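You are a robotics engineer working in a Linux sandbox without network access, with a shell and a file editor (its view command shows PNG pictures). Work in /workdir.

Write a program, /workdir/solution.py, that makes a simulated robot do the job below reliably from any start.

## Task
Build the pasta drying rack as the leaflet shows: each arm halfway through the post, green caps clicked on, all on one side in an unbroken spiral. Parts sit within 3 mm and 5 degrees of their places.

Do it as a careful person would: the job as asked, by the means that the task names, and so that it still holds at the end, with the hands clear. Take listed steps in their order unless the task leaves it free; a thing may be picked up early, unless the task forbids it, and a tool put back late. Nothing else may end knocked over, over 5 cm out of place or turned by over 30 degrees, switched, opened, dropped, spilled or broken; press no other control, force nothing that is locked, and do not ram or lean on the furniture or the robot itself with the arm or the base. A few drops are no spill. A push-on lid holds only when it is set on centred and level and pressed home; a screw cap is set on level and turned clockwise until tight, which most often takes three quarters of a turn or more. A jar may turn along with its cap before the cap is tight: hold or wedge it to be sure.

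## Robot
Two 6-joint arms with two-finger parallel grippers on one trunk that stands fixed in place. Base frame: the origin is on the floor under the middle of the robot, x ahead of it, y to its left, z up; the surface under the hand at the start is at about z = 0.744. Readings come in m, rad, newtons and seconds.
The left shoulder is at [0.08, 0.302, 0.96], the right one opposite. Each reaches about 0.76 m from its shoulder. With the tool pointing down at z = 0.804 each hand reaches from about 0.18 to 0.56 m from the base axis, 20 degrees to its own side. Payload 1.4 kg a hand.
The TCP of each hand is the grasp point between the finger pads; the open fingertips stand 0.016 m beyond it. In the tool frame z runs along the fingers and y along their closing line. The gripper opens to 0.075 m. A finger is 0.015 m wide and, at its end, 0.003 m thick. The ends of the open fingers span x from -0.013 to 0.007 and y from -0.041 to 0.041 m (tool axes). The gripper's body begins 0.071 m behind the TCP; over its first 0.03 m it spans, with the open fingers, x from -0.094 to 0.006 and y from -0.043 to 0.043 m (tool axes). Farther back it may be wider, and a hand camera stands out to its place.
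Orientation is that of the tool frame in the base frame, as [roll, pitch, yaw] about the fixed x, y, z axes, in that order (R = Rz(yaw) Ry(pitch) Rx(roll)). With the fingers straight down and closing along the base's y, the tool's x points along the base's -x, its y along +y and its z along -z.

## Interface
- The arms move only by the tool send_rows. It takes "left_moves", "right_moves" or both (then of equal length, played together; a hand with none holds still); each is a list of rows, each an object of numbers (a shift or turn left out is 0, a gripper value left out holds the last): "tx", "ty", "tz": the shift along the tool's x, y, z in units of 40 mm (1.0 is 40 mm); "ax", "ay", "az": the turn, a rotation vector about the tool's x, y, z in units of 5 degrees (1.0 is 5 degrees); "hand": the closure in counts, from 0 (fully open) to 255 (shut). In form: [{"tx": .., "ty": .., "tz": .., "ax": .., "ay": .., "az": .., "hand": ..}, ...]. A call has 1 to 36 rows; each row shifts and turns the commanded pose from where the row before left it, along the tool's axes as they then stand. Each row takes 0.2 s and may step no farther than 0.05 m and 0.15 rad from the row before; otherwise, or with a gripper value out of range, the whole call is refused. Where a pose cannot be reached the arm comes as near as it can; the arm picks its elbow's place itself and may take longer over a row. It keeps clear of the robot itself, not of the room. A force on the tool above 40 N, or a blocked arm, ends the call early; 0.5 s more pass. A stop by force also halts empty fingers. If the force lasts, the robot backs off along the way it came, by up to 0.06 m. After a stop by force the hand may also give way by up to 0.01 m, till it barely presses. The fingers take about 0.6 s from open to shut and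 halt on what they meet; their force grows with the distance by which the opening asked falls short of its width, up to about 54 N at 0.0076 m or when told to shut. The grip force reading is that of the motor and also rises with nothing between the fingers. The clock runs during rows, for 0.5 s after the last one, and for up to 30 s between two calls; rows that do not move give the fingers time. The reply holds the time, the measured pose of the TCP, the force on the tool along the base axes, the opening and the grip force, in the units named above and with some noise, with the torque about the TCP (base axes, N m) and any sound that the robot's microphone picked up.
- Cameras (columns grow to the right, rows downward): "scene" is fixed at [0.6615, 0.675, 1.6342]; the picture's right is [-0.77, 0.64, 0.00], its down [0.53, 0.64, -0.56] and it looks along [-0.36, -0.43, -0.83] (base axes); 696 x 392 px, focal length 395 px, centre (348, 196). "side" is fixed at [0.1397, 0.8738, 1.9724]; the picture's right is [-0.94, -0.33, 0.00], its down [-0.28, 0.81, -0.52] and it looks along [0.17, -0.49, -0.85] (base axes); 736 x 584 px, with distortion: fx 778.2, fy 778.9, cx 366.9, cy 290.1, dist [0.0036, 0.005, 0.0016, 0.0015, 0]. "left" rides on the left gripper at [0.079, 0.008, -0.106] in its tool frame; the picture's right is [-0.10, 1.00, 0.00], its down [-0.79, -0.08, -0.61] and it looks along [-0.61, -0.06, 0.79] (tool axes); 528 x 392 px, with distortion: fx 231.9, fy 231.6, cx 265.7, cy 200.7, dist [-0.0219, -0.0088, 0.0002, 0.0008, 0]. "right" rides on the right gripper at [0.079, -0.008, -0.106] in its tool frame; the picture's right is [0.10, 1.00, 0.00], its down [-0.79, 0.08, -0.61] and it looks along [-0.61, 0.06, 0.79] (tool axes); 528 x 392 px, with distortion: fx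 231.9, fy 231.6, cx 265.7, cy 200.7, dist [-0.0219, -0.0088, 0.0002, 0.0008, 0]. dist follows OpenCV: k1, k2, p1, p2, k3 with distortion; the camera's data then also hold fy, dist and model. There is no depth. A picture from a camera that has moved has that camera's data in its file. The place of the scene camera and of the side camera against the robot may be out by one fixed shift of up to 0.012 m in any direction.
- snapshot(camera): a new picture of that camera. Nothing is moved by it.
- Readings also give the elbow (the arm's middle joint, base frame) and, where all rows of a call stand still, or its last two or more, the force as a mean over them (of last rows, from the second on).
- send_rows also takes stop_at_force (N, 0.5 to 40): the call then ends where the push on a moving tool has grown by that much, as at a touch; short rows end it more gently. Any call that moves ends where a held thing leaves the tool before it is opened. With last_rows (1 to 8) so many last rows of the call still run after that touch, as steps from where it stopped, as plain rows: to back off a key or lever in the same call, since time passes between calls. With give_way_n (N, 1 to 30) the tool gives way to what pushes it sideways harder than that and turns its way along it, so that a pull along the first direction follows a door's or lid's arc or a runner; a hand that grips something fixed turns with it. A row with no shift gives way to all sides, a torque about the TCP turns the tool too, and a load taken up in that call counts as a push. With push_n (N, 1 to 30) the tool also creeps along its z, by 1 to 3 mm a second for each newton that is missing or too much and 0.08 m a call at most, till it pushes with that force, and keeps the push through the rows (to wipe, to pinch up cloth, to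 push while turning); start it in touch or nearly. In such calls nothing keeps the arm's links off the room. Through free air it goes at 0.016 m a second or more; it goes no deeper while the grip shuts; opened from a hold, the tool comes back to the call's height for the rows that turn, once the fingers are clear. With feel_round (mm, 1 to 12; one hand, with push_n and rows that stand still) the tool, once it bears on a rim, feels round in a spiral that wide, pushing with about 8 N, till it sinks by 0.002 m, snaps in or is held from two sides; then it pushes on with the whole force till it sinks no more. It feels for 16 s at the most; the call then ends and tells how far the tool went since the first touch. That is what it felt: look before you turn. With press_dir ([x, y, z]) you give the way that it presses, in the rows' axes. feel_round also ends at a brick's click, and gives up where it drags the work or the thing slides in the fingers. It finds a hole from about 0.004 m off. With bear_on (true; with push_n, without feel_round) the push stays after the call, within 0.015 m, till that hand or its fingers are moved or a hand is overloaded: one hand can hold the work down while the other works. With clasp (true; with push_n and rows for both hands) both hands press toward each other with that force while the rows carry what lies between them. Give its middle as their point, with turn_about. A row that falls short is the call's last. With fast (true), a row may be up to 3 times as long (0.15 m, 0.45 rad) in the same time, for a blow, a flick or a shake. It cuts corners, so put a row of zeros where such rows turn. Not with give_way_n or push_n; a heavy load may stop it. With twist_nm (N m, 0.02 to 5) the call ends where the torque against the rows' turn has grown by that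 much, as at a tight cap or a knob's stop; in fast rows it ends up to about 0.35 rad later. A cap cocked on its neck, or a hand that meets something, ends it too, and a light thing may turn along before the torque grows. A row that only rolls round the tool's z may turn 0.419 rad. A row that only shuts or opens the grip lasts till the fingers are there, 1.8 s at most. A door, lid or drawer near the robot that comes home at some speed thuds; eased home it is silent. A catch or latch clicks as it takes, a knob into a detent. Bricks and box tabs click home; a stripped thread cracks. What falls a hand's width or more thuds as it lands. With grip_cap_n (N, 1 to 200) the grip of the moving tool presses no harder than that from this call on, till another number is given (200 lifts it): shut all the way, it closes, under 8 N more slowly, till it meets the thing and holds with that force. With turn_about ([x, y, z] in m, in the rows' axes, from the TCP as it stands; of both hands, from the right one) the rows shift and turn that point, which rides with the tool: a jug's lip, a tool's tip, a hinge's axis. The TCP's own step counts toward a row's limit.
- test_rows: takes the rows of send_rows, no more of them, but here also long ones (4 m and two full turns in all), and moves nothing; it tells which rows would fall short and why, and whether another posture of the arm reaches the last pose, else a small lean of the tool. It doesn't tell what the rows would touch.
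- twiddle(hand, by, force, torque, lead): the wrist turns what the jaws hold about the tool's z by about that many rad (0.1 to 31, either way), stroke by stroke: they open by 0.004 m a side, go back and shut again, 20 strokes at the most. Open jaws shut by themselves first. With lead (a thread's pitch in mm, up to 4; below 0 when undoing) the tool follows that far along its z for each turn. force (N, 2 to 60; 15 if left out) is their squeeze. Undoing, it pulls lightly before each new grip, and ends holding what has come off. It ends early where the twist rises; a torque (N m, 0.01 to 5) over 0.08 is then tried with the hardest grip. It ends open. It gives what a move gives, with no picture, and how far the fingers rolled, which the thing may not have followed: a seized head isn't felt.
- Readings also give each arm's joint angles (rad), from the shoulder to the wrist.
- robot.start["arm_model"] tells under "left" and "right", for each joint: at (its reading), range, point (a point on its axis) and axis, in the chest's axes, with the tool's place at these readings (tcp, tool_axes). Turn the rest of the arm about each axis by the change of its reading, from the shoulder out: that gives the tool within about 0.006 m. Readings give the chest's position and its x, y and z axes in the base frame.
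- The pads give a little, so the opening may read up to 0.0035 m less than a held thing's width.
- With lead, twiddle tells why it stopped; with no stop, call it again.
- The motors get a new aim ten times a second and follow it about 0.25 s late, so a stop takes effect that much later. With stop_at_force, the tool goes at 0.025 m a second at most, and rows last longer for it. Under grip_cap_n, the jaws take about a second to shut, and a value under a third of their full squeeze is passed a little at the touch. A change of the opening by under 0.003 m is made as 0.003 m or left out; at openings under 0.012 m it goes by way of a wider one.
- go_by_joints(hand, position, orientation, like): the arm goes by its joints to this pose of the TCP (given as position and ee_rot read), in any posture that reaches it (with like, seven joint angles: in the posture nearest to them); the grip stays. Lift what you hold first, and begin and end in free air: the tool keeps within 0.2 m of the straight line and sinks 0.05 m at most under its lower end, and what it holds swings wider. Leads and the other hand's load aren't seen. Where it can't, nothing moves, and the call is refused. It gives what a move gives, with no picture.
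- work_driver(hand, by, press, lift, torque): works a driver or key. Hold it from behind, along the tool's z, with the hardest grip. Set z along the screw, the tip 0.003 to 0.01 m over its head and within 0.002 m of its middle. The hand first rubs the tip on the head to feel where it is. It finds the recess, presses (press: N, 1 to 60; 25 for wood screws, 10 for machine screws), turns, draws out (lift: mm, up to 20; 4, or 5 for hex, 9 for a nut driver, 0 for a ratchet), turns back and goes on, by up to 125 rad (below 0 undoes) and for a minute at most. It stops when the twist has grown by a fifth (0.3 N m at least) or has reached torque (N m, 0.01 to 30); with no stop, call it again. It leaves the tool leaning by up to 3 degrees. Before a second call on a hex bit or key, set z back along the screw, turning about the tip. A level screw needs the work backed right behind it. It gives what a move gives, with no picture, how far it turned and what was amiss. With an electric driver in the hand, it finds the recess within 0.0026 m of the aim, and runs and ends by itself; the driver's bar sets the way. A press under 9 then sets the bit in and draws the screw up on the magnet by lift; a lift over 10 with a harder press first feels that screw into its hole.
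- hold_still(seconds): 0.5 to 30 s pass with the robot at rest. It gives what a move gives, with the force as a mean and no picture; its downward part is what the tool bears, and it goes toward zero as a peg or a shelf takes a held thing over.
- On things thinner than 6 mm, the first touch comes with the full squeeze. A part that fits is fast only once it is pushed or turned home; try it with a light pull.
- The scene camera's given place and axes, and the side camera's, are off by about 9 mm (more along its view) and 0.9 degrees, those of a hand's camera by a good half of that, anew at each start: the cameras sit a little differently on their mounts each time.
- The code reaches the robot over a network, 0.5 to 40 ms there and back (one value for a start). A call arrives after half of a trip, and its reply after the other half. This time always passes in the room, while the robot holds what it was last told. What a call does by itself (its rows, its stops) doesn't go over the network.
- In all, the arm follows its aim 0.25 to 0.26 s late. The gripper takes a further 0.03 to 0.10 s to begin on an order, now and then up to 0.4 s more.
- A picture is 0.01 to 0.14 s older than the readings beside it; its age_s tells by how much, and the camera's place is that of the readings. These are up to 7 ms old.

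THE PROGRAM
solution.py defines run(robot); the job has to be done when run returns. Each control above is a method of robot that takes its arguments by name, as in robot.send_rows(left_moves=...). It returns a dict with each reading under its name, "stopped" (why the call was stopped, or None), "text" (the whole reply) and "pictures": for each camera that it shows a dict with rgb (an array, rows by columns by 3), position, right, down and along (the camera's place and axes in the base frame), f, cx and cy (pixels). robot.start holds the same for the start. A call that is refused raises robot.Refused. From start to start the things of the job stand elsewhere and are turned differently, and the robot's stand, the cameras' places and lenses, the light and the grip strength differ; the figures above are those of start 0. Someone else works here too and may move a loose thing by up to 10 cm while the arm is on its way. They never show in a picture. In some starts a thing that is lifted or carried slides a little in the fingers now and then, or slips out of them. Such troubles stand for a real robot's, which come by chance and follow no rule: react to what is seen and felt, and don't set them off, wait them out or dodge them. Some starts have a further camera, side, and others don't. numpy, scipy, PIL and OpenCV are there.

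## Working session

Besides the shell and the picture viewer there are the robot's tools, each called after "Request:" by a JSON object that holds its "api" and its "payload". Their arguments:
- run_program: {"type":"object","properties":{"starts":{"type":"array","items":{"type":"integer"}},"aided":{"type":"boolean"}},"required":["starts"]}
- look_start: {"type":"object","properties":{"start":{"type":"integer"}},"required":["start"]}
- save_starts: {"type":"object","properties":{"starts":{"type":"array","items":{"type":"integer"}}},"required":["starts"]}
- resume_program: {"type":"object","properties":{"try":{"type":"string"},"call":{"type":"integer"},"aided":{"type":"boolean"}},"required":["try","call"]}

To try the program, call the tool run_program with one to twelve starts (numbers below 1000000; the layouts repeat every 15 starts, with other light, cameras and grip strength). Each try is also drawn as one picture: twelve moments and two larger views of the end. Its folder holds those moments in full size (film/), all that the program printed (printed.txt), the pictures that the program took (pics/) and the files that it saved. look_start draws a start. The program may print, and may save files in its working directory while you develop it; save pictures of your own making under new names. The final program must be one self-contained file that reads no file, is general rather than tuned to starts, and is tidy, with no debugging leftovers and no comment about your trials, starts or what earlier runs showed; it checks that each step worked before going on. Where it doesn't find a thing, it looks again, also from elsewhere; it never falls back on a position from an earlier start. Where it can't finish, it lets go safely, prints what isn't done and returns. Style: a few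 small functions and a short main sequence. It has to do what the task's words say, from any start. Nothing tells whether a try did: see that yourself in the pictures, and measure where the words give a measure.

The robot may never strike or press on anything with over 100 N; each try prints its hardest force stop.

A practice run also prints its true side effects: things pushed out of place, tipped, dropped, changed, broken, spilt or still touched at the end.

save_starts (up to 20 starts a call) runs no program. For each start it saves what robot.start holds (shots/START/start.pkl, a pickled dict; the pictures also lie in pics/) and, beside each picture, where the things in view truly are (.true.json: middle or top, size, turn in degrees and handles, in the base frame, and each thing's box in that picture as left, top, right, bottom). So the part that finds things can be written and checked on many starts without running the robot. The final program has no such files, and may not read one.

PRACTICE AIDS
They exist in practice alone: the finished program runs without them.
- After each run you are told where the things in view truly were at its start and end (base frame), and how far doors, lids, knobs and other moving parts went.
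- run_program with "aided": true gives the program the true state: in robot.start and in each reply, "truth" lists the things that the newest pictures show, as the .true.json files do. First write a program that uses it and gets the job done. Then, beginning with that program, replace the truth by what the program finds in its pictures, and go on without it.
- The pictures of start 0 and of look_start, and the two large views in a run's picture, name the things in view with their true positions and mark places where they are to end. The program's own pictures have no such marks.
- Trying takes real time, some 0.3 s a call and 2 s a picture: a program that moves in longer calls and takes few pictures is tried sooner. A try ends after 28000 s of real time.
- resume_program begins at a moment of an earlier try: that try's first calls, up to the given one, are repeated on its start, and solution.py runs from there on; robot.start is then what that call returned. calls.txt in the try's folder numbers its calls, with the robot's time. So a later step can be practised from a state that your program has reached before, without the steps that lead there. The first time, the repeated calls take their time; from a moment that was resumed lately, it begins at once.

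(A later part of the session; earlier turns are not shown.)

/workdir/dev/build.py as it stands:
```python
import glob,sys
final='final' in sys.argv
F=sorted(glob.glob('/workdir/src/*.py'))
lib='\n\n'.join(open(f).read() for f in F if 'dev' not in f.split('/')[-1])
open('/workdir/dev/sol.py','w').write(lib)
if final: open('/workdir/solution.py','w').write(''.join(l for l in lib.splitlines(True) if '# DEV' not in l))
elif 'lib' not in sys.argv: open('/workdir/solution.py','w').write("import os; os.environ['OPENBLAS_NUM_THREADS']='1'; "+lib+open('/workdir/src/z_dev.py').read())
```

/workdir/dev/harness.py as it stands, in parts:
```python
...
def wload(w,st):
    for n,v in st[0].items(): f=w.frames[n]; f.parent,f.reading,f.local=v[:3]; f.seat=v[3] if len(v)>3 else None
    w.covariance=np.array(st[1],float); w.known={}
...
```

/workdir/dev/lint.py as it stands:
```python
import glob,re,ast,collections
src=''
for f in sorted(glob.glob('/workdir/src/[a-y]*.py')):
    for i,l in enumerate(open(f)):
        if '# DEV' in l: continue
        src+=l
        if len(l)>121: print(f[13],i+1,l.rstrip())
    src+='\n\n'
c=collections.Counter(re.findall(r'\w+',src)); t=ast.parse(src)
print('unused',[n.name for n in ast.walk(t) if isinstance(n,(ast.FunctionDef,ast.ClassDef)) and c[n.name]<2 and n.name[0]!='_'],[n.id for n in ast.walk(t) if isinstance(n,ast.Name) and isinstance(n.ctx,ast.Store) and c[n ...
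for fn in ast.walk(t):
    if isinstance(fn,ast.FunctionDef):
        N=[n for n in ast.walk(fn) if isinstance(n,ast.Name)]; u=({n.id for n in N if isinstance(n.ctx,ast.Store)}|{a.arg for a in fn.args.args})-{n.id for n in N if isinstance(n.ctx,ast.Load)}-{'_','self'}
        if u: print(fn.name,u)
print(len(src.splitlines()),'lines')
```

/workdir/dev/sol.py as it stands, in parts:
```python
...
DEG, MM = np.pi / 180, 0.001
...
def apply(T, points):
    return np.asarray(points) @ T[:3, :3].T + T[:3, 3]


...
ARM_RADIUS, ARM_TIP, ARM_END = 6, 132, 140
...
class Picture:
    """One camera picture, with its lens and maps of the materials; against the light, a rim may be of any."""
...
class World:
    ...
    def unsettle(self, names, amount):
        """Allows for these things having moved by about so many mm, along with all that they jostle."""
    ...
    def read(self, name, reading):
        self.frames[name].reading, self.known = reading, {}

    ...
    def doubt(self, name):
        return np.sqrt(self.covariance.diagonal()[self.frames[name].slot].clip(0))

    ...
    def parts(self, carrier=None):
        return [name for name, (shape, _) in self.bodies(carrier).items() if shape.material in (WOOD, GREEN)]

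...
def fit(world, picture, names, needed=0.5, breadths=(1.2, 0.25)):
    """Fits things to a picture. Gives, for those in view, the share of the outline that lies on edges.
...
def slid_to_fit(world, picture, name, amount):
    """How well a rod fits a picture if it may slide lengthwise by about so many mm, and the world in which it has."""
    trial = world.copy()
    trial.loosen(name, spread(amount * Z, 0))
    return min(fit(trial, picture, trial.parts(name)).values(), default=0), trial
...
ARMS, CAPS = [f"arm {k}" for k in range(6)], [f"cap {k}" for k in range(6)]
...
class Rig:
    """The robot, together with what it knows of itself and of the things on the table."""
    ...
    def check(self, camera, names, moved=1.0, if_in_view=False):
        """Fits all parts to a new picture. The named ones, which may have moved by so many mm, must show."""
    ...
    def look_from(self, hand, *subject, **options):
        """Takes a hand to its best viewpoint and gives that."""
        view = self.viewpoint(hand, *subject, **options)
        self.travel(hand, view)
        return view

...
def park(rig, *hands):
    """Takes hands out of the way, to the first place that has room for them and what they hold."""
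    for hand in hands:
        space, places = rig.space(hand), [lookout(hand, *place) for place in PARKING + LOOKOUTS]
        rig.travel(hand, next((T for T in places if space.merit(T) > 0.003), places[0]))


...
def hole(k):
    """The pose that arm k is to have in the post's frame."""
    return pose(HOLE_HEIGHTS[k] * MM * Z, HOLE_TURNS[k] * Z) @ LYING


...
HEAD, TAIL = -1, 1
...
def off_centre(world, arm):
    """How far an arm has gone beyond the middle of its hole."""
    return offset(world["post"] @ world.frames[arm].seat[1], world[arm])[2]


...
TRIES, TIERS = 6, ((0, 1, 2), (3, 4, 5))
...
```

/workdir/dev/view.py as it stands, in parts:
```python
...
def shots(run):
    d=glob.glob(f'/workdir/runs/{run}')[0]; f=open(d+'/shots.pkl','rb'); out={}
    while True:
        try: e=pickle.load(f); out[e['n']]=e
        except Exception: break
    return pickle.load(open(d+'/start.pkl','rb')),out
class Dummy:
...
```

```bash
cd /workdir && dev/e <<'E'
cut('m','def measure_arms(rig):','    measured = [arm','''def rack_pictures(rig):
    """Pictures of both tiers of the rack from both sides, and one from above."""
    for hand in HANDS:
        for tier in TIERS:
            ends = [apply(hole(k), end * ARM_END * MM * Z) for k in tier for end in (HEAD, TAIL)]
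            with contextlib.suppress(NoWay):
                rig.look_from(hand, "post", ends, distances=(0.27, 0.32, 0.37), pitches=(20, 30, 42))
                rig.world.unsettle([rig.threaded[k] for k in tier], 2)
                yield rig.check(hand, [])
        park(rig, hand)
    yield rig.check("scene", [])


def measure_arms(rig):
    """Places the arms along their holes by the mean of several views; gives those that showed in more than one."""
    world, readings = rig.world, {arm: [] for arm in ARMS}
    for picture in rack_pictures(rig):
        for arm in ARMS:
            share, seen = slid_to_fit(world, picture, arm, 5)
            if share >= 0.5:
                readings[arm].append((off_centre(seen, arm), seen.doubt(arm)[2] ** -2))
''')
E
cd dev; cat > t67.py <<'E'
from view import *
import re,sol
sol.TRACE=lambda *a:None; sol.LOG=lambda *a:0
for run in ('031_start824','030_start700','030_start701','030_start704','030_start620'):
    L=open(f'../runs/{run}/out.txt').read().split('STEP 17')[1]; st,S=shots(run); rig=Rig(Dummy(st)); w=rig.world
    for n in sorted({int(m) for m in re.findall(r'see#(\d+) scene',L)})[:2]:
        s=S[n]; harness.wload(w,s['world']); p=Picture(s['cam'],s['pic'],rig.casts[s['cam']]); fit(w,p,w.parts())
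        print(run,n,[(round(sh*100),round(off_centre(t,a)/MM,1),round(t.doubt(a)[2]/MM,1)) for a in ARMS for sh,t in [slid_to_fit(w,p,a,5)]])
E
python3 t67.py | sed 's/np.float64//g'
```

```text
031_start824 939 [(88, (0.7), (1.2)), (94, (1.5), (1.3)), (83, (0.7), (1.2)), (92, (-0.2), (1.5)), (89, (-1.0), (1.2)), (94, (0.2), (1.2))]
031_start824 959 [(88, (-0.5), (1.1)), (92, (1.7), (1.3)), (87, (1.2), (1.2)), (85, (-0.0), (1.5)), (88, (-1.0), (1.2)), (94, (0.0), (1.1))]
030_start700 962 [(0, (0.1), (5.8)), (0, (0.5), (5.5)), (100, (0.2), (5.6)), (0, (-0.1), (5.4)), (0, (-1.0), (5.5)), (0, (-0.6), (5.4))]
030_start700 973 [(0, (-0.2), (5.8)), (0, (0.2), (5.5)), (100, (-0.1), (5.6)), (0, (0.5), (5.4)), (0, (-0.9), (5.5)), (0, (-0.4), (5.4))]
030_start701 993 [(93, (-0.2), (1.0)), (71, (1.9), (0.8)), (71, (1.0), (1.1)), (98, (-1.5), (0.9)), (92, (-1.6), (1.7)), (100, (-0.6), (1.3))]
030_start701 1004 [(95, (-0.1), (1.0)), (86, (1.8), (0.8)), (76, (0.9), (1.1)), (98, (-1.5), (0.9)), (94, (-1.5), (1.7)), (100, (-0.5), (1.3))]
030_start704 846 [(100, (0.3), (1.0)), (99, (2.2), (1.1)), (89, (-1.5), (1.0)), (86, (-0.0), (1.1)), (90, (0.0), (1.0)), (83, (-1.1), (1.2))]
030_start704 859 [(100, (0.2), (1.0)), (97, (2.0), (1.1)), (88, (-1.6), (1.1)), (87, (-0.1), (1.1)), (86, (0.1), (1.0)), (67, (-1.4), (1.1))]
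030_start620 843 [(97, (-3.2), (1.3)), (93, (1.6), (1.1)), (91, (0.7), (1.2)), (89, (1.4), (1.6)), (80, (-1.4), (1.3)), (86, (-2.1), (1.2))]
```

```bash
cd /workdir && python3 dev/lint.py && cat dev/cfg.py && cat dev/all.sh && (time bash dev/all.sh "[2]" "[13]") 2>&1 | tail -30
```

```text
unused ['run'] []
2689 lines
#!/bin/bash
cd /workdir/dev; export OPENBLAS_NUM_THREADS=1
timeout 570 python3 mock.py "${1:-[0,30,1,31,2,32,3,18,4,19,5,35,80,6,21]}" > ../tmp/o1 2>&1 &
timeout 570 python3 mock.py "${2:-[81,7,8,9,10,25,40,11,12,13,28,118,14,29]}" > ../tmp/o2 2>&1; wait; cat ../tmp/o1 ../tmp/o2 | cut -c1-260
2 OK t 884 n 426 cpu 53 [515  30  15 195] [(0, 106)] [-59, 40, -130, -93, 40] rake 0 over [] moved 3 low []
13 OK t 832 n 402 cpu 51 [455 180  12 200] [(0, 68)] [-21, 41, -130, -46, 40] rake 0 over [] moved 1 low []

real	0m53.749s
user	1m43.350s
sys	0m0.163s
```

```bash
cd /workdir && python3 dev/build.py final && cp solution.py tmp/final_032.py && wc solution.py && grep -n "import\|open(\|DEV\|TRACE\|truth" solution.py | head -20 && python3 -c "import solution" && cat src/m_main.py
```

```text
  2687  15817 129429 solution.py
2:import contextlib
3:import copy
4:import functools
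5:import itertools
7:import cv2
8:import numpy as np
9:from scipy.optimize import least_squares
10:from scipy.spatial import ConvexHull
11:from scipy.spatial.transform import Rotation
# ---------------------------------------------------------------- the job

def look_around(rig):
    survey(rig, AS_LAID_OUT, least_views=6)
    need(rig.world, AS_LAID_OUT)
    rig.world.put("post rest", "table", spot_under(rig.world.frames["post"].local, 0.132 * Z))
    park(rig, RIGHT)
    rig.spot, rig.doubtful = work_spot(rig), set()


def mount_arm(rig, k):
    LOG('ARM', k, round(hole_heading(rig.world["post"], k) / DEG))  # DEV
    if k not in rig.threaded:
        if not set(map(rig.held, HANDS)) & set(ARMS):
            least = 60 if k + 1 in rig.threaded else 33
            window, directions = (least, 115), (max(least + 14, 47 + 30 * (k % 3)), 70, 90)
            pick(rig, *facing(rig, k, window, directions, lambda: plan_arm(rig, k)))
        arm, = set(map(rig.held, HANDS)) & set(ARMS)
        regrip_arm(rig, arm, k)
        fetch_far_caps(rig, arm, k)
        thread_arm(rig, k)
    park(rig, LEFT)
    if abs(off_centre(rig.world, rig.threaded[k])) > 0.012:
        centre_arm(rig, rig.threaded[k])


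def mount_first_arm(rig):
    mount_arm(rig, min(rig.threaded, default=first_hole(rig.world)))


def mount_cap(rig, k):
    if k not in rig.threaded:
        mount_arm(rig, k)
    arm = rig.threaded[k]
    if not rig.world.on(arm):
        if not rig.held(LEFT):
            pick(rig, LEFT, *facing(rig, k, (70, 125), (107 if k % 3 else 87, 100), lambda: plan_cap(rig, arm)))
        press_cap(rig, arm)


def rack_pictures(rig):
    """Pictures of both tiers of the rack from both sides, and one from above."""
    for hand in HANDS:
        for tier in TIERS:
            ends = [apply(hole(k), end * ARM_END * MM * Z) for k in tier for end in (HEAD, TAIL)]
            with contextlib.suppress(NoWay):
                rig.look_from(hand, "post", ends, distances=(0.27, 0.32, 0.37), pitches=(20, 30, 42))
                rig.world.unsettle([rig.threaded[k] for k in tier], 2)
                yield rig.check(hand, [])
        park(rig, hand)
    yield rig.check("scene", [])


def measure_arms(rig):
    """Places the arms along their holes by the mean of several views; gives those that showed in more than one."""
    world, readings = rig.world, {arm: [] for arm in ARMS}
    for picture in rack_pictures(rig):
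        for arm in ARMS:
            share, seen = slid_to_fit(world, picture, arm, 5)
            if share >= 0.5:
                readings[arm].append((off_centre(seen, arm), seen.doubt(arm)[2] ** -2))
    measured = [arm for arm in ARMS if len(readings[arm]) > 1]
    for arm in measured:
        values, weights = np.transpose(readings[arm])
        world.relabel(arm, pose((np.average(values, weights=weights) - off_centre(world, arm)) * Z))
    LOG('off', np.array([off_centre(world, rig.threaded[k]) for k in range(6)]) / MM, [len(r) for r in readings.values()])  # DEV
    return measured


def true_up(rig):
    """Slides back any arm that has crept off centre."""
    for tolerance in (1.4, 1.6, 1.8, 2.0, 2.0):
        measured = measure_arms(rig)
        astray = [arm for arm in measured if abs(off_centre(rig.world, arm)) > tolerance * MM]
        if not astray:
            break
        for arm in astray:
            centre_arm(rig, arm)
    if astray or measured != ARMS:
        rig.doubtful.update(ARMS)
        raise Setback("not all arms showed halfway through with their caps on")


def free_hands(rig):
    """Draws the hands back from whatever they were at; loose parts stay in them."""
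    for hand in HANDS:
        limb, name = rig.limbs[hand], rig.held(hand)
        if limb.shut and (not name or rig.world.frames[name].seat):
            rig.doubtful.update(rig.threaded.values())
            let_go(rig, hand)
        elif limb.refuge is not None:
            rig.glide(hand, limb.refuge, push=TOUCHING)


def recover(rig, thoroughly):
    """Frees the hands and looks where things are; if thoroughly, it also empties them and tidies up."""
    free_hands(rig)
    if rig.spot is None:
        return
    for hand in filter(rig.held, HANDS if thoroughly else ()):
        with contextlib.suppress(NoWay):
            put_back(rig, hand)
    if thoroughly:
        rig.doubtful.update(rig.threaded.values(), awkward_caps(rig), rig.fallen)
    look_again(rig, least_views=2 * thoroughly)
    gather_caps(rig)
    if thoroughly and rig.world.on("base") and not rig.held(LEFT) and norm(rig.spot - rig.world["base"][:2, 3]) > 0.025:
        slide_rack(rig)
    park(rig, *HANDS)


def persist(rig, step, *args):
    """Does a step; after a setback it looks round and tries again."""
    reason = None
    for attempt in range(TRIES):
        rig.setbacks = attempt
        try:
            if reason:
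                recover(rig, thoroughly=attempt > 2 or attempt > 1 and isinstance(reason, NoWay))
            return step(rig, *args)
        except (Setback, np.linalg.LinAlgError) as setback:
            LOG('SETBACK', repr(setback), [f.name for f in __import__('traceback').extract_tb(setback.__traceback__)][1:])  # DEV
            reason = setback
    raise Setback(reason)


TRIES, TIERS = 6, ((0, 1, 2), (3, 4, 5))
STEPS = [(look_around,), (gather_caps,), (mount_post,), (slide_rack,), (mount_first_arm,),
         *((mount_arm, k) for k in (0, 1, 2)), *((mount_cap, k) for k in (2, 1, 0)),
         *((mount_arm, k) for k in (3, 4, 5)), *((mount_cap, k) for k in (5, 4, 3)), (true_up,)]


def clear_hands(rig):
    """Puts back whatever the hands still hold and takes them out of the way, as far as that can be done."""
    with contextlib.suppress(Setback):
        free_hands(rig)
    for hand in HANDS:
        with contextlib.suppress(Setback):
            if rig.held(hand):
                put_back(rig, hand)
        with contextlib.suppress(Setback):
            park(rig, hand)


def run(robot):
    rig, to_do = Rig(robot), list(STEPS)
    try:
        while to_do:
            persist(rig, *to_do[0])
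            to_do.pop(0)
        print("The rack is built.")
    except Setback as setback:
        print(f"Gave up: {setback}.")
        print("Not done:", ", ".join(" ".join([*step.__name__.split("_"), *map(str, args)]) for step, *args in to_do))
    clear_hands(rig)
```

Request:
{"api": "run_program", "payload": {"starts": [900,901,902,903,904,905,906,907,908,910,911,913]}}

```text
start 900: the program ran to its end; ended at 1182 s after 843 calls; force stops 0; side effects: none; picture: runs/032_start900/film.png
truly, at the start (base frame, m): drying rack base middle [0.411, 0.176, 0.765], turned -17.0 degrees; drying rack post middle [0.414, 0.342, 0.78], turned -95.0 degrees; drying rack arm middle [0.377, -0.06, 0.767], turned -76.0 degrees; drying rack arm middle [0.388, -0.104, 0.767], turned -76.0 degrees; drying rack arm middle [0.398, -0.147, 0.767], turned -76.0 degrees; drying rack arm middle [0.409, -0.192, 0.767], turned -76.0 degrees; drying rack arm middle [0.419, -0.235, 0.767], turned -76.0 degrees; drying rack arm middle [0.43, -0.278, 0.767], turned -76.0 degrees; arm end cap middle [0.418, 0.414, 0.758], turned -100.0 degrees; arm end cap middle [0.322, 0.543, 0.758], turned -92.0 degrees; arm end cap middle [0.532, 0.529, 0.758], turned 78.0 degrees; arm end cap middle [0.436, 0.46, 0.758], turned -40.0 degrees; arm end cap middle [0.492, 0.413, 0.758], turned -110.0 degrees; arm end cap middle [0.568, 0.252, 0.758], turned 35.0 degrees; dowel rest middle [0.407, -0.168, 0.757], turned -76.0 degrees; post rest middle [0.424, 0.341, 0.763], turned -95.0 degrees
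truly, at the end (base frame, m): drying rack base middle [0.432, 0.128, 0.765], turned -111.0 degrees; drying rack post middle [0.432, 0.128, 0.903], turned 160.0 degrees; drying rack arm middle [0.428, 0.128, 0.904], turned -93.0 degrees; drying rack arm middle [0.428, 0.126, 0.928], turned -63.0 degrees; drying rack arm middle [0.429, 0.124, 0.952], turned -36.0 degrees; drying rack arm middle [0.433, 0.124, 1.0], turned 23.0 degrees; drying rack arm middle [0.434, 0.125, 1.024], turned 55.0 degrees; drying rack arm middle [0.431, 0.123, 0.976], turned -4.0 degrees; arm end cap middle [0.547, 0.185, 0.928], turned -63.0 degrees; arm end cap middle [0.325, 0.201, 1.024], turned 55.0 degrees; arm end cap middle [0.561, 0.122, 0.904], turned 88.0 degrees; arm end cap middle [0.506, 0.232, 0.952], turned -36.0 degrees; arm end cap middle [0.38, 0.246, 1.0], turned -157.0 degrees; arm end cap middle [0.44, 0.256, 0.976], turned -4.0 degrees; brass grinder nut middle [0.388, -0.425, 0.755], turned -95.0 degrees; white burr ring middle [0.3, -0.513, 0.756], turned -95.0 degrees
The rack is built.

start 901: the program ran to its end; ended at 1056 s after 749 calls; force stops 0; side effects: none; picture: runs/032_start901/film.png
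truly, at the start (base frame, m): drying rack base middle [0.481, -0.048, 0.749], turned -155.0 degrees; drying rack post middle [0.406, 0.14, 0.764], turned -87.0 degrees; drying rack arm middle [0.535, -0.258, 0.751], turned -105.0 degrees; drying rack arm middle [0.524, -0.302, 0.751], turned -105.0 degrees; drying rack arm middle [0.513, -0.345, 0.751], turned -105.0 degrees; drying rack arm middle [0.501, -0.389, 0.751], turned -105.0 degrees; drying rack arm middle [0.49, -0.432, 0.751], turned -105.0 degrees; drying rack arm middle [0.479, -0.475, 0.751], turned -105.0 degrees; arm end cap middle [0.403, 0.265, 0.742], turned -6.0 degrees; arm end cap middle [0.552, 0.29, 0.742], turned -41.0 degrees; arm end cap middle [0.624, 0.331, 0.742], turned -95.0 degrees; arm end cap middle [0.278, 0.054, 0.742], turned -65.0 degrees; arm end cap middle [0.486, 0.299, 0.742], turned 74.0 degrees; arm end cap middle [0.593, 0.21, 0.742], turned -97.0 degrees; post rest middle [0.415, 0.14, 0.747], turned -87.0 degrees; dowel rest middle [0.511, -0.368, 0.741], turned -105.0 degrees
truly, at the end (base frame, m): drying rack base middle [0.49, -0.045, 0.749], turned 158.0 degrees; drying rack post middle [0.49, -0.045, 0.887], turned 160.0 degrees; drying rack arm middle [0.485, -0.045, 0.888], turned -93.0 degrees; drying rack arm middle [0.487, -0.046, 0.912], turned -67.0 degrees; drying rack arm middle [0.487, -0.049, 0.936], turned -37.0 degrees; drying rack arm middle [0.489, -0.049, 0.96], turned -5.0 degrees; drying rack arm middle [0.492, -0.049, 0.984], turned 25.0 degrees; drying rack arm middle [0.494, -0.048, 1.008], turned 53.0 degrees; arm end cap middle [0.618, -0.052, 0.888], turned -93.0 degrees; arm end cap middle [0.436, 0.072, 0.984], turned 25.0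 degrees; arm end cap middle [0.61, 0.007, 0.912], turned -67.0 degrees; arm end cap middle [0.5, 0.084, 0.96], turned -5.0 degrees; arm end cap middle [0.567, 0.058, 0.936], turned 143.0 degrees; arm end cap middle [0.387, 0.032, 1.008], turned 53.0 degrees; dowel rest middle [0.511, -0.367, 0.741], turned -105.0 degrees; post rest middle [0.415, 0.14, 0.747], turned -87.0 degrees
The rack is built.

start 902: the program ran to its end; ended at 1275 s after 973 calls; force stops 0; side effects: none; picture: runs/032_start902/film.png
truly, at the start (base frame, m): drying rack base middle [0.566, 0.045, 0.761], turned 1.0 degrees; drying rack post middle [0.525, 0.253, 0.776], turned -86.0 degrees; drying rack arm middle [0.602, -0.121, 0.763], turned -81.0 degrees; drying rack arm middle [0.609, -0.166, 0.763], turned -81.0 degrees; drying rack arm middle [0.616, -0.209, 0.763], turned -81.0 degrees; drying rack arm middle [0.624, -0.254, 0.763], turned -81.0 degrees; drying rack arm middle [0.631, -0.298, 0.763], turned -81.0 degrees; drying rack arm middle [0.638, -0.342, 0.763], turned -81.0 degrees; arm end cap middle [0.458, 0.428, 0.754], turned -79.0 degrees; arm end cap middle [0.626, 0.328, 0.754], turned -48.0 degrees; arm end cap middle [0.426, 0.088, 0.754], turned -4.0 degrees; arm end cap middle [0.562, 0.329, 0.754], turned -153.0 degrees; arm end cap middle [0.597, 0.189, 0.754], turned 119.0 degrees; arm end cap middle [0.447, 0.181, 0.754], turned 39.0 degrees; white burr ring middle [0.5, -0.636, 0.752], turned -86.0 degrees; brass grinder nut middle [0.573, -0.536, 0.751], turned -86.0 degrees
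truly, at the end (base frame, m): drying rack base middle [0.522, 0.037, 0.761], turned -110.0 degrees; drying rack post middle [0.522, 0.037, 0.899], turned 160.0 degrees; drying rack arm middle [0.518, 0.037, 0.9], turned -96.0 degrees; drying rack arm middle [0.52, 0.036, 0.924], turned -66.0 degrees; drying rack arm middle [0.519, 0.034, 0.948], turned -36.0 degrees; drying rack arm middle [0.522, 0.033, 0.972], turned -5.0 degrees; drying rack arm middle [0.524, 0.032, 0.996], turned 27.0 degrees; drying rack arm middle [0.526, 0.034, 1.02], turned 54.0 degrees; arm end cap middle [0.642, 0.09, 0.924], turned -66.0 degrees; arm end cap middle [0.533, 0.166, 0.972], turned -5.0 degrees; arm end cap middle [0.464, 0.151, 0.996], turned 27.0 degrees; arm end cap middle [0.597, 0.142, 0.948], turned 144.0 degrees; arm end cap middle [0.418, 0.112, 1.02], turned -126.0 degrees; arm end cap middle [0.651, 0.023, 0.9], turned -96.0 degrees; post rest middle [0.535, 0.253, 0.759], turned -86.0 degrees
The rack is built.

start 903: the program ran to its end; ended at 1285 s after 945 calls; force stops 0; side effects: none; picture: runs/032_start903/film.png
truly, at the start (base frame, m): drying rack base middle [0.588, 0.039, 0.76], turned -67.0 degrees; drying rack post middle [0.503, 0.268, 0.775], turned -104.0 degrees; drying rack arm middle [0.515, -0.176, 0.762], turned -94.0 degrees; drying rack arm middle [0.512, -0.221, 0.762], turned -94.0 degrees; drying rack arm middle [0.509, -0.265, 0.762], turned -94.0 degrees; drying rack arm middle [0.505, -0.311, 0.762], turned -94.0 degrees; drying rack arm middle [0.502, -0.355, 0.762], turned -94.0 degrees; drying rack arm middle [0.498, -0.4, 0.762], turned -94.0 degrees; arm end cap middle [0.601, 0.349, 0.753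], turned -89.0 degrees; arm end cap middle [0.661, 0.364, 0.753], turned 138.0 degrees; arm end cap middle [0.409, 0.204, 0.753], turned 86.0 degrees; arm end cap middle [0.477, 0.447, 0.753], turned 28.0 degrees; arm end cap middle [0.547, 0.402, 0.753], turned -179.0 degrees; arm end cap middle [0.816, 0.335, 0.753], turned 152.0 degrees; white burr ring middle [0.39, -0.635, 0.751], turned -96.0 degrees; brass grinder nut middle [0.479, -0.548, 0.75], turned -96.0 degrees
truly, at the end (base frame, m): drying rack base middle [0.52, 0.014, 0.76], turned -112.0 degrees; drying rack post middle [0.52, 0.014, 0.898], turned 158.0 degrees; drying rack arm middle [0.515, 0.014, 0.899], turned -98.0 degrees; drying rack arm middle [0.517, 0.013, 0.923], turned -69.0 degrees; drying rack arm middle [0.518, 0.012, 0.947], turned -39.0 degrees; drying rack arm middle [0.519, 0.009, 0.971], turned -7.0 degrees; drying rack arm middle [0.521, 0.01, 0.995], turned 24.0 degrees; drying rack arm middle [0.523, 0.011, 1.019], turned 53.0 degrees; arm end cap middle [0.641, 0.062, 0.923], turned -69.0 degrees; arm end cap middle [0.602, 0.115, 0.947], turned 141.0 degrees; arm end cap middle [0.536, 0.141, 0.971], turned 173.0 degrees; arm end cap middle [0.417, 0.09, 1.019], turned 53.0 degrees; arm end cap middle [0.647, -0.005, 0.899], turned 82.0 degrees; arm end cap middle [0.466, 0.132, 0.995], turned -156.0 degrees; dowel rest middle [0.511, -0.288, 0.752], turned -94.0 degrees; post rest middle [0.512, 0.265, 0.758], turned -104.0 degrees
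The rack is built.

start 904: the program ran to its end; ended at 1255 s after 903 calls; force stops 0; side effects: none; picture: runs/032_start904/film.png
truly, at the start (base frame, m): drying rack base middle [0.505, 0.083, 0.748], turned 93.0 degrees; drying rack post middle [0.451, 0.247, 0.763], turned -89.0 degrees; drying rack arm middle [0.431, -0.081, 0.75], turned -86.0 degrees; drying rack arm middle [0.434, -0.126, 0.75], turned -86.0 degrees; drying rack arm middle [0.438, -0.17, 0.75], turned -86.0 degrees; drying rack arm middle [0.441, -0.216, 0.75], turned -86.0 degrees; drying rack arm middle [0.444, -0.26, 0.75], turned -86.0 degrees; drying rack arm middle [0.448, -0.305, 0.75], turned -86.0 degrees; arm end cap middle [0.656, 0.317, 0.741], turned -142.0 degrees; arm end cap middle [0.717, 0.362, 0.741], turned -159.0 degrees; arm end cap middle [0.339, 0.102, 0.741], turned -164.0 degrees; arm end cap middle [0.291, 0.071, 0.741], turned -68.0 degrees; arm end cap middle [0.509, 0.365, 0.741], turned -96.0 degrees; arm end cap middle [0.337, 0.382, 0.741], turned 2.0 degrees; post rest middle [0.461, 0.247, 0.747], turned -89.0 degrees; dowel rest middle [0.443, -0.193, 0.74], turned -86.0 degrees
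truly, at the end (base frame, m): drying rack base middle [0.498, 0.08, 0.748], turned -21.0 degrees; drying rack post middle [0.498, 0.08, 0.887], turned 161.0 degrees; drying rack arm middle [0.493, 0.08, 0.887], turned -96.0 degrees; drying rack arm middle [0.496, 0.078, 0.911], turned -63.0 degrees; drying rack arm middle [0.497, 0.077, 0.935], turned -33.0 degrees; drying rack arm middle [0.498, 0.075, 0.959], turned -3.0 degrees; drying rack arm middle [0.501, 0.075, 0.983], turned 26.0 degrees; drying rack arm middle [0.502, 0.077, 1.007], turned 58.0 degrees; arm end cap middle [0.57, 0.188, 0.935], turned -33.0 degrees; arm end cap middle [0.626, 0.066, 0.887], turned 84.0 degrees; arm end cap middle [0.389, 0.149, 1.007], turned 58.0 degrees; arm end cap middle [0.506, 0.208, 0.959], turned -3.0 degrees; arm end cap middle [0.615, 0.138, 0.911], turned -63.0 degrees; arm end cap middle [0.442, 0.195, 0.983], turned 26.0 degrees; brass grinder nut middle [0.41, -0.535, 0.739], turned -92.0 degrees; post rest middle [0.461, 0.249, 0.747], turned -88.0 degrees
The rack is built.

start 905: the program ran to its end; ended at 1460 s after 1024 calls; force stops 0; side effects: none; picture: runs/032_start905/film.png
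truly, at the start (base frame, m): drying rack base middle [0.565, 0.002, 0.765], turned 15.0 degrees; drying rack post middle [0.45, 0.227, 0.78], turned -93.0 degrees; drying rack arm middle [0.553, -0.239, 0.767], turned -96.0 degrees; drying rack arm middle [0.548, -0.283, 0.767], turned -96.0 degrees; drying rack arm middle [0.544, -0.327, 0.767], turned -96.0 degrees; drying rack arm middle [0.539, -0.373, 0.767], turned -96.0 degrees; drying rack arm middle [0.535, -0.417, 0.767], turned -96.0 degrees; drying rack arm middle [0.531, -0.462, 0.767], turned -96.0 degrees; arm end cap middle [0.582, 0.349, 0.758], turned 80.0 degrees; arm end cap middle [0.727, 0.284, 0.758], turned -147.0 degrees; arm end cap middle [0.687, 0.383, 0.758], turned -166.0 degrees; arm end cap middle [0.768, 0.209, 0.758], turned 112.0 degrees; arm end cap middle [0.517, 0.431, 0.758], turned -112.0 degrees; arm end cap middle [0.455, 0.343, 0.758], turned 169.0 degrees; brass grinder nut middle [0.505, -0.591, 0.756], turned -90.0 degrees; white burr ring middle [0.425, -0.687, 0.756], turned -90.0 degrees
truly, at the end (base frame, m): drying rack base middle [0.521, 0.005, 0.765], turned -112.0 degrees; drying rack post middle [0.521, 0.005, 0.904], turned 159.0 degrees; drying rack arm middle [0.519, 0.006, 0.905], turned -98.0 degrees; drying rack arm middle [0.519, 0.004, 0.929], turned -68.0 degrees; drying rack arm middle [0.519, 0.003, 0.953], turned -37.0 degrees; drying rack arm middle [0.521, 0.002, 0.977], turned -7.0 degrees; drying rack arm middle [0.523, 0.002, 1.001], turned 26.0 degrees; drying rack arm middle [0.525, 0.003, 1.025], turned 55.0 degrees; arm end cap middle [0.6, 0.109, 0.953], turned 143.0 degrees; arm end cap middle [0.465, 0.122, 1.001], turned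 -154.0 degrees; arm end cap middle [0.651, -0.012, 0.905], turned 82.0 degrees; arm end cap middle [0.537, 0.134, 0.977], turned 173.0 degrees; arm end cap middle [0.642, 0.055, 0.929], turned -68.0 degrees; arm end cap middle [0.415, 0.079, 1.025], turned -125.0 degrees; post rest middle [0.46, 0.226, 0.764], turned -93.0 degrees; dowel rest middle [0.546, -0.351, 0.757], turned -95.0 degrees
The rack is built.

start 906: the program ran to its end; ended at 1290 s after 915 calls; force stops 0; side effects: none; picture: runs/032_start906/film.png
truly, at the start (base frame, m): drying rack base middle [0.615, 0.095, 0.758], turned -172.0 degrees; drying rack post middle [0.573, 0.255, 0.773], turned -84.0 degrees; drying rack arm middle [0.583, -0.156, 0.76], turned -71.0 degrees; drying rack arm middle [0.598, -0.199, 0.76], turned -71.0 degrees; drying rack arm middle [0.613, -0.241, 0.76], turned -71.0 degrees; drying rack arm middle [0.627, -0.284, 0.76], turned -71.0 degrees; drying rack arm middle [0.642, -0.326, 0.76], turned -71.0 degrees; drying rack arm middle [0.657, -0.368, 0.76], turned -71.0 degrees; arm end cap middle [0.749, 0.137, 0.751], turned -176.0 degrees; arm end cap middle [0.448, 0.448, 0.751], turned 150.0 degrees; arm end cap middle [0.748, 0.32, 0.751], turned -11.0 degrees; arm end cap middle [0.605, 0.325, 0.751], turned 57.0 degrees; arm end cap middle [0.457, -0.001, 0.751], turned -134.0 degrees; arm end cap middle [0.545, 0.444, 0.751], turned -15.0 degrees; post rest middle [0.583, 0.256, 0.757], turned -84.0 degrees; white burr ring middle [0.567, -0.635, 0.749], turned -86.0 degrees
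truly, at the end (base frame, m): drying rack base middle [0.525, 0.042, 0.758], turned 67.0 degrees; drying rack post middle [0.525, 0.042, 0.897], turned 158.0 degrees; drying rack arm middle [0.523, 0.042, 0.898], turned -95.0 degrees; drying rack arm middle [0.523, 0.041, 0.922], turned -67.0 degrees; drying rack arm middle [0.522, 0.038, 0.946], turned -38.0 degrees; drying rack arm middle [0.525, 0.037, 0.97], turned -5.0 degrees; drying rack arm middle [0.527, 0.037, 0.994], turned 24.0 degrees; drying rack arm middle [0.527, 0.04, 1.018], turned 52.0 degrees; arm end cap middle [0.472, 0.159, 0.994], turned -156.0 degrees; arm end cap middle [0.655, 0.031, 0.898], turned 85.0 degrees; arm end cap middle [0.538, 0.169, 0.97], turned -5.0 degrees; arm end cap middle [0.423, 0.123, 1.018], turned 52.0 degrees; arm end cap middle [0.604, 0.143, 0.946], turned -38.0 degrees; arm end cap middle [0.646, 0.093, 0.922], turned -67.0 degrees; post rest middle [0.582, 0.257, 0.757], turned -83.0 degrees
The rack is built.

start 907: the program ran to its end; ended at 1207 s after 865 calls; force stops 0; side effects: none; picture: runs/032_start907/film.png
truly, at the start (base frame, m): drying rack base middle [0.601, -0.087, 0.753], turned 82.0 degrees; drying rack post middle [0.531, 0.155, 0.768], turned -88.0 degrees; drying rack arm middle [0.532, -0.264, 0.755], turned -88.0 degrees; drying rack arm middle [0.534, -0.309, 0.755], turned -88.0 degrees; drying rack arm middle [0.536, -0.353, 0.755], turned -88.0 degrees; drying rack arm middle [0.537, -0.399, 0.755], turned -88.0 degrees; drying rack arm middle [0.539, -0.443, 0.755], turned -88.0 degrees; drying rack arm middle [0.541, -0.488, 0.755], turned -88.0 degrees; arm end cap middle [0.611, 0.084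, 0.746], turned -45.0 degrees; arm end cap middle [0.696, 0.256, 0.746], turned -148.0 degrees; arm end cap middle [0.613, 0.389, 0.746], turned 151.0 degrees; arm end cap middle [0.544, 0.243, 0.746], turned -66.0 degrees; arm end cap middle [0.426, 0.378, 0.746], turned 28.0 degrees; arm end cap middle [0.425, 0.26, 0.746], turned 36.0 degrees; dowel rest middle [0.541, -0.376, 0.745], turned -88.0 degrees
truly, at the end (base frame, m): drying rack base middle [0.504, -0.031, 0.753], turned -20.0 degrees; drying rack post middle [0.504, -0.031, 0.892], turned 161.0 degrees; drying rack arm middle [0.501, -0.031, 0.893], turned -92.0 degrees; drying rack arm middle [0.501, -0.032, 0.917], turned -64.0 degrees; drying rack arm middle [0.502, -0.034, 0.941], turned -35.0 degrees; drying rack arm middle [0.505, -0.035, 0.965], turned -3.0 degrees; drying rack arm middle [0.506, -0.035, 0.989], turned 27.0 degrees; drying rack arm middle [0.508, -0.034, 1.013], turned 55.0 degrees; arm end cap middle [0.446, 0.084, 0.989], turned 27.0 degrees; arm end cap middle [0.621, 0.026, 0.917], turned 116.0 degrees; arm end cap middle [0.634, -0.035, 0.893], turned 88.0 degrees; arm end cap middle [0.4, 0.043, 1.013], turned 55.0 degrees; arm end cap middle [0.579, 0.074, 0.941], turned -35.0 degrees; arm end cap middle [0.511, 0.098, 0.965], turned 177.0 degrees; dowel rest middle [0.541, -0.376, 0.745], turned -88.0 degrees
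The rack is built.

start 908: the program ran to its end; ended at 1249 s after 906 calls; force stops 0; side effects: none; picture: runs/032_start908/film.png
truly, at the start (base frame, m): drying rack base middle [0.569, 0.054, 0.762], turned 99.0 degrees; drying rack post middle [0.404, 0.237, 0.777], turned -96.0 degrees; drying rack arm middle [0.493, -0.169, 0.764], turned -98.0 degrees; drying rack arm middle [0.487, -0.214, 0.764], turned -98.0 degrees; drying rack arm middle [0.481, -0.257, 0.764], turned -98.0 degrees; drying rack arm middle [0.475, -0.303, 0.764], turned -98.0 degrees; drying rack arm middle [0.469, -0.347, 0.764], turned -98.0 degrees; drying rack arm middle [0.463, -0.391, 0.764], turned -98.0 degrees; arm end cap middle [0.351, 0.031, 0.755], turned 152.0 degrees; arm end cap middle [0.675, 0.295, 0.755], turned -127.0 degrees; arm end cap middle [0.386, 0.129, 0.755], turned 108.0 degrees; arm end cap middle [0.527, 0.359, 0.755], turned -62.0 degrees; arm end cap middle [0.643, 0.345, 0.755], turned -11.0 degrees; arm end cap middle [0.449, 0.444, 0.755], turned -38.0 degrees; post rest middle [0.413, 0.236, 0.76], turned -96.0 degrees; dowel rest middle [0.482, -0.281, 0.754], turned -98.0 degrees
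truly, at the end (base frame, m): drying rack base middle [0.529, 0.032, 0.762], turned -22.0 degrees; drying rack post middle [0.529, 0.032, 0.9], turned 160.0 degrees; drying rack arm middle [0.526, 0.032, 0.901], turned -97.0 degrees; drying rack arm middle [0.526, 0.03, 0.925], turned -67.0 degrees; drying rack arm middle [0.527, 0.028, 0.949], turned -37.0 degrees; drying rack arm middle [0.529, 0.029, 0.973], turned -7.0 degrees; drying rack arm middle [0.531, 0.027, 0.997], turned 26.0 degrees; drying rack arm middle [0.533, 0.029, 1.021], turned 57.0 degrees; arm end cap middle [0.544, 0.161, 0.973], turned 173.0 degrees; arm end cap middle [0.658, 0.015, 0.901], turned -97.0 degrees; arm end cap middle [0.649, 0.083, 0.925], turned 113.0 degrees; arm end cap middle [0.422, 0.102, 1.021], turned 57.0 degrees; arm end cap middle [0.473, 0.147, 0.997], turned 26.0 degrees; arm end cap middle [0.607, 0.135, 0.949], turned -37.0 degrees; post rest middle [0.413, 0.235, 0.76], turned -96.0 degrees; dowel rest middle [0.482, -0.281, 0.754], turned -97.0 degrees
The rack is built.

start 910: the program ran to its end; ended at 1239 s after 882 calls; force stops 0; side effects: none; picture: runs/032_start910/film.png
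truly, at the start (base frame, m): drying rack base middle [0.493, -0.021, 0.76], turned -91.0 degrees; drying rack post middle [0.468, 0.266, 0.775], turned -76.0 degrees; drying rack arm middle [0.386, -0.198, 0.762], turned -77.0 degrees; drying rack arm middle [0.396, -0.242, 0.762], turned -77.0 degrees; drying rack arm middle [0.406, -0.285, 0.762], turned -77.0 degrees; drying rack arm middle [0.416, -0.33, 0.762], turned -77.0 degrees; drying rack arm middle [0.426, -0.373, 0.762], turned -77.0 degrees; drying rack arm middle [0.436, -0.417, 0.762], turned -77.0 degrees; arm end cap middle [0.652, 0.273, 0.753], turned -155.0 degrees; arm end cap middle [0.482, 0.384, 0.753], turned -31.0 degrees; arm end cap middle [0.362, 0.113, 0.753], turned -152.0 degrees; arm end cap middle [0.302, 0.12, 0.753], turned 20.0 degrees; arm end cap middle [0.426, 0.146, 0.753], turned -21.0 degrees; arm end cap middle [0.504, 0.156, 0.753], turned -161.0 degrees; dowel rest middle [0.415, -0.307, 0.752], turned -77.0 degrees; post rest middle [0.478, 0.268, 0.758], turned -76.0 degrees
truly, at the end (base frame, m): drying rack base middle [0.498, -0.012, 0.76], turned 158.0 degrees; drying rack post middle [0.498, -0.012, 0.898], turned 159.0 degrees; drying rack arm middle [0.493, -0.011, 0.899], turned -95.0 degrees; drying rack arm middle [0.5, -0.015, 0.995], turned 26.0 degrees; drying rack arm middle [0.495, -0.013, 0.923], turned -68.0 degrees; drying rack arm middle [0.496, -0.014, 0.947], turned -38.0 degrees; drying rack arm middle [0.501, -0.014, 1.019], turned 53.0 degrees; drying rack arm middle [0.497, -0.015, 0.971], turned -7.0 degrees; arm end cap middle [0.618, 0.037, 0.923], turned 112.0 degrees; arm end cap middle [0.578, 0.091, 0.947], turned -38.0 degrees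; arm end cap middle [0.395, 0.066, 1.019], turned -127.0 degrees; arm end cap middle [0.514, 0.117, 0.971], turned 173.0 degrees; arm end cap middle [0.441, 0.105, 0.995], turned 26.0 degrees; arm end cap middle [0.626, -0.022, 0.899], turned -94.0 degrees; dowel rest middle [0.415, -0.305, 0.752], turned -77.0 degrees; brass grinder nut middle [0.398, -0.571, 0.75], turned -94.0 degrees
The rack is built.

start 911: the program ran to its end; ended at 1276 s after 914 calls; force stops 0; side effects: none; picture: runs/032_start911/film.png
truly, at the start (base frame, m): drying rack base middle [0.552, -0.078, 0.759], turned -95.0 degrees; drying rack post middle [0.451, 0.127, 0.774], turned -104.0 degrees; drying rack arm middle [0.429, -0.296, 0.761], turned -89.0 degrees; drying rack arm middle [0.43, -0.341, 0.761], turned -89.0 degrees; drying rack arm middle [0.43, -0.385, 0.761], turned -89.0 degrees; drying rack arm middle [0.431, -0.431, 0.761], turned -89.0 degrees; drying rack arm middle [0.431, -0.475, 0.761], turned -89.0 degrees; drying rack arm middle [0.432, -0.52, 0.761], turned -89.0 degrees; arm end cap middle [0.359, -0.01, 0.752], turned -82.0 degrees; arm end cap middle [0.398, 0.05, 0.752], turned -100.0 degrees; arm end cap middle [0.512, 0.242, 0.752], turned -162.0 degrees; arm end cap middle [0.464, 0.241, 0.752], turned 61.0 degrees; arm end cap middle [0.712, 0.256, 0.752], turned -57.0 degrees; arm end cap middle [0.672, 0.132, 0.752], turned 11.0 degrees; dowel rest middle [0.434, -0.408, 0.751], turned -89.0 degrees; post rest middle [0.461, 0.125, 0.757], turned -104.0 degrees
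truly, at the end (base frame, m): drying rack base middle [0.48, -0.062, 0.759], turned 158.0 degrees; drying rack post middle [0.48, -0.062, 0.897], turned 160.0 degrees; drying rack arm middle [0.476, -0.061, 0.898], turned -94.0 degrees; drying rack arm middle [0.477, -0.062, 0.922], turned -65.0 degrees; drying rack arm middle [0.478, -0.064, 0.946], turned -37.0 degrees; drying rack arm middle [0.483, -0.064, 1.018], turned 53.0 degrees; drying rack arm middle [0.48, -0.065, 0.97], turned -6.0 degrees; drying rack arm middle [0.482, -0.066, 0.994], turned 26.0 degrees; arm end cap middle [0.377, 0.016, 1.018], turned 53.0 degrees; arm end cap middle [0.558, 0.042, 0.946], turned -37.0 degrees; arm end cap middle [0.493, 0.067, 0.97], turned -6.0 degrees; arm end cap middle [0.423, 0.053, 0.994], turned -154.0 degrees; arm end cap middle [0.598, -0.006, 0.922], turned -65.0 degrees; arm end cap middle [0.609, -0.072, 0.898], turned 86.0 degrees; dowel rest middle [0.435, -0.406, 0.751], turned -90.0 degrees; post rest middle [0.461, 0.124, 0.757], turned -104.0 degrees
The rack is built.

start 913: the program ran to its end; ended at 1653 s after 1132 calls; force stops 0; side effects: none; picture: runs/032_start913/film.png
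truly, at the start (base frame, m): drying rack base middle [0.472, 0.044, 0.762], turned 9.0 degrees; drying rack post middle [0.597, 0.185, 0.777], turned -129.0 degrees; drying rack arm middle [0.337, -0.116, 0.764], turned -119.0 degrees; drying rack arm middle [0.315, -0.155, 0.764], turned -119.0 degrees; drying rack arm middle [0.294, -0.194, 0.764], turned -119.0 degrees; drying rack arm middle [0.272, -0.234, 0.764], turned -119.0 degrees; drying rack arm middle [0.25, -0.272, 0.764], turned -119.0 degrees; drying rack arm middle [0.228, -0.312, 0.764], turned -119.0 degrees; arm end cap middle [0.613, 0.311, 0.755], turned -144.0 degrees; arm end cap middle [0.761, 0.175, 0.755], turned -129.0 degrees; arm end cap middle [0.761, 0.104, 0.755], turned -31.0 degrees; arm end cap middle [0.646, 0.272, 0.755], turned -68.0 degrees; arm end cap middle [0.633, -0.042, 0.755], turned -137.0 degrees; arm end cap middle [0.628, 0.456, 0.755], turned 176.0 degrees; dowel rest middle [0.286, -0.216, 0.754], turned -119.0 degrees; pale grinder body middle [0.148, -0.525, 0.789], turned -131.0 degrees
truly, at the end (base frame, m): drying rack base middle [0.473, 0.044, 0.762], turned -21.0 degrees; drying rack post middle [0.473, 0.044, 0.901], turned 161.0 degrees; drying rack arm middle [0.47, 0.043, 0.925], turned -66.0 degrees; drying rack arm middle [0.468, 0.045, 0.901], turned -96.0 degrees; drying rack arm middle [0.47, 0.042, 0.949], turned -36.0 degrees; drying rack arm middle [0.472, 0.04, 0.973], turned -5.0 degrees; drying rack arm middle [0.474, 0.041, 0.997], turned 27.0 degrees; drying rack arm middle [0.476, 0.042, 1.021], turned -123.0 degrees; arm end cap middle [0.601, 0.031, 0.901], turned 84.0 degrees; arm end cap middle [0.592, 0.097, 0.925], turned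 -66.0 degrees; arm end cap middle [0.364, 0.115, 1.021], turned 57.0 degrees; arm end cap middle [0.484, 0.173, 0.973], turned -5.0 degrees; arm end cap middle [0.549, 0.149, 0.949], turned -36.0 degrees; arm end cap middle [0.415, 0.16, 0.997], turned -153.0 degrees; pale grinder body middle [0.148, -0.525, 0.789], turned -131.0 degrees; dowel rest middle [0.287, -0.214, 0.754], turned -120.0 degrees
The rack is built.
```

```bash
cd /workdir && ls runs/032_start900 && head -5 runs/032_start900/calls.txt | cut -c1-300 && for d in runs/032_start*; do echo "$d: left=$(grep -c 'left the tool' $d/calls.txt) thud=$(grep -ci 'thud' $d/calls.txt) snap=$(grep -ci 'snap\b' $d/calls.txt) crack=$(grep -ci 'crack' $d/calls.txt) refused=$(grep -ci 'refus' $d/calls.txt)"; done; cat runs/032_start*/calls.txt | sed -E 's/[0-9.]+/N/g' | cut -c1-140 | sort | uniq -c | sort -rn | head -30
```

```text
calls.txt
film
film.png
pics
printed.txt
solution.py
1 1.0 s go_by_joints
2 2.9 s send_rows
3 3.8 s go_by_joints
4 6.7 s send_rows
5 6.7 s snapshot
runs/032_start900: left=0 thud=0 snap=0 crack=0 refused=0
runs/032_start901: left=0 thud=0 snap=0 crack=0 refused=0
runs/032_start902: left=0 thud=0 snap=0 crack=0 refused=0
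runs/032_start903: left=0 thud=0 snap=0 crack=0 refused=0
runs/032_start904: left=0 thud=0 snap=0 crack=0 refused=0
runs/032_start905: left=0 thud=0 snap=0 crack=0 refused=0
runs/032_start906: left=0 thud=0 snap=0 crack=0 refused=0
runs/032_start907: left=0 thud=0 snap=0 crack=0 refused=0
runs/032_start908: left=0 thud=0 snap=0 crack=0 refused=0
runs/032_start910: left=0 thud=0 snap=0 crack=0 refused=0
runs/032_start911: left=0 thud=0 snap=0 crack=0 refused=0
runs/032_start913: left=0 thud=0 snap=0 crack=0 refused=0
   7738 N N s send_rows
   3176 N N s snapshot
    137 N N s go_by_joints
```

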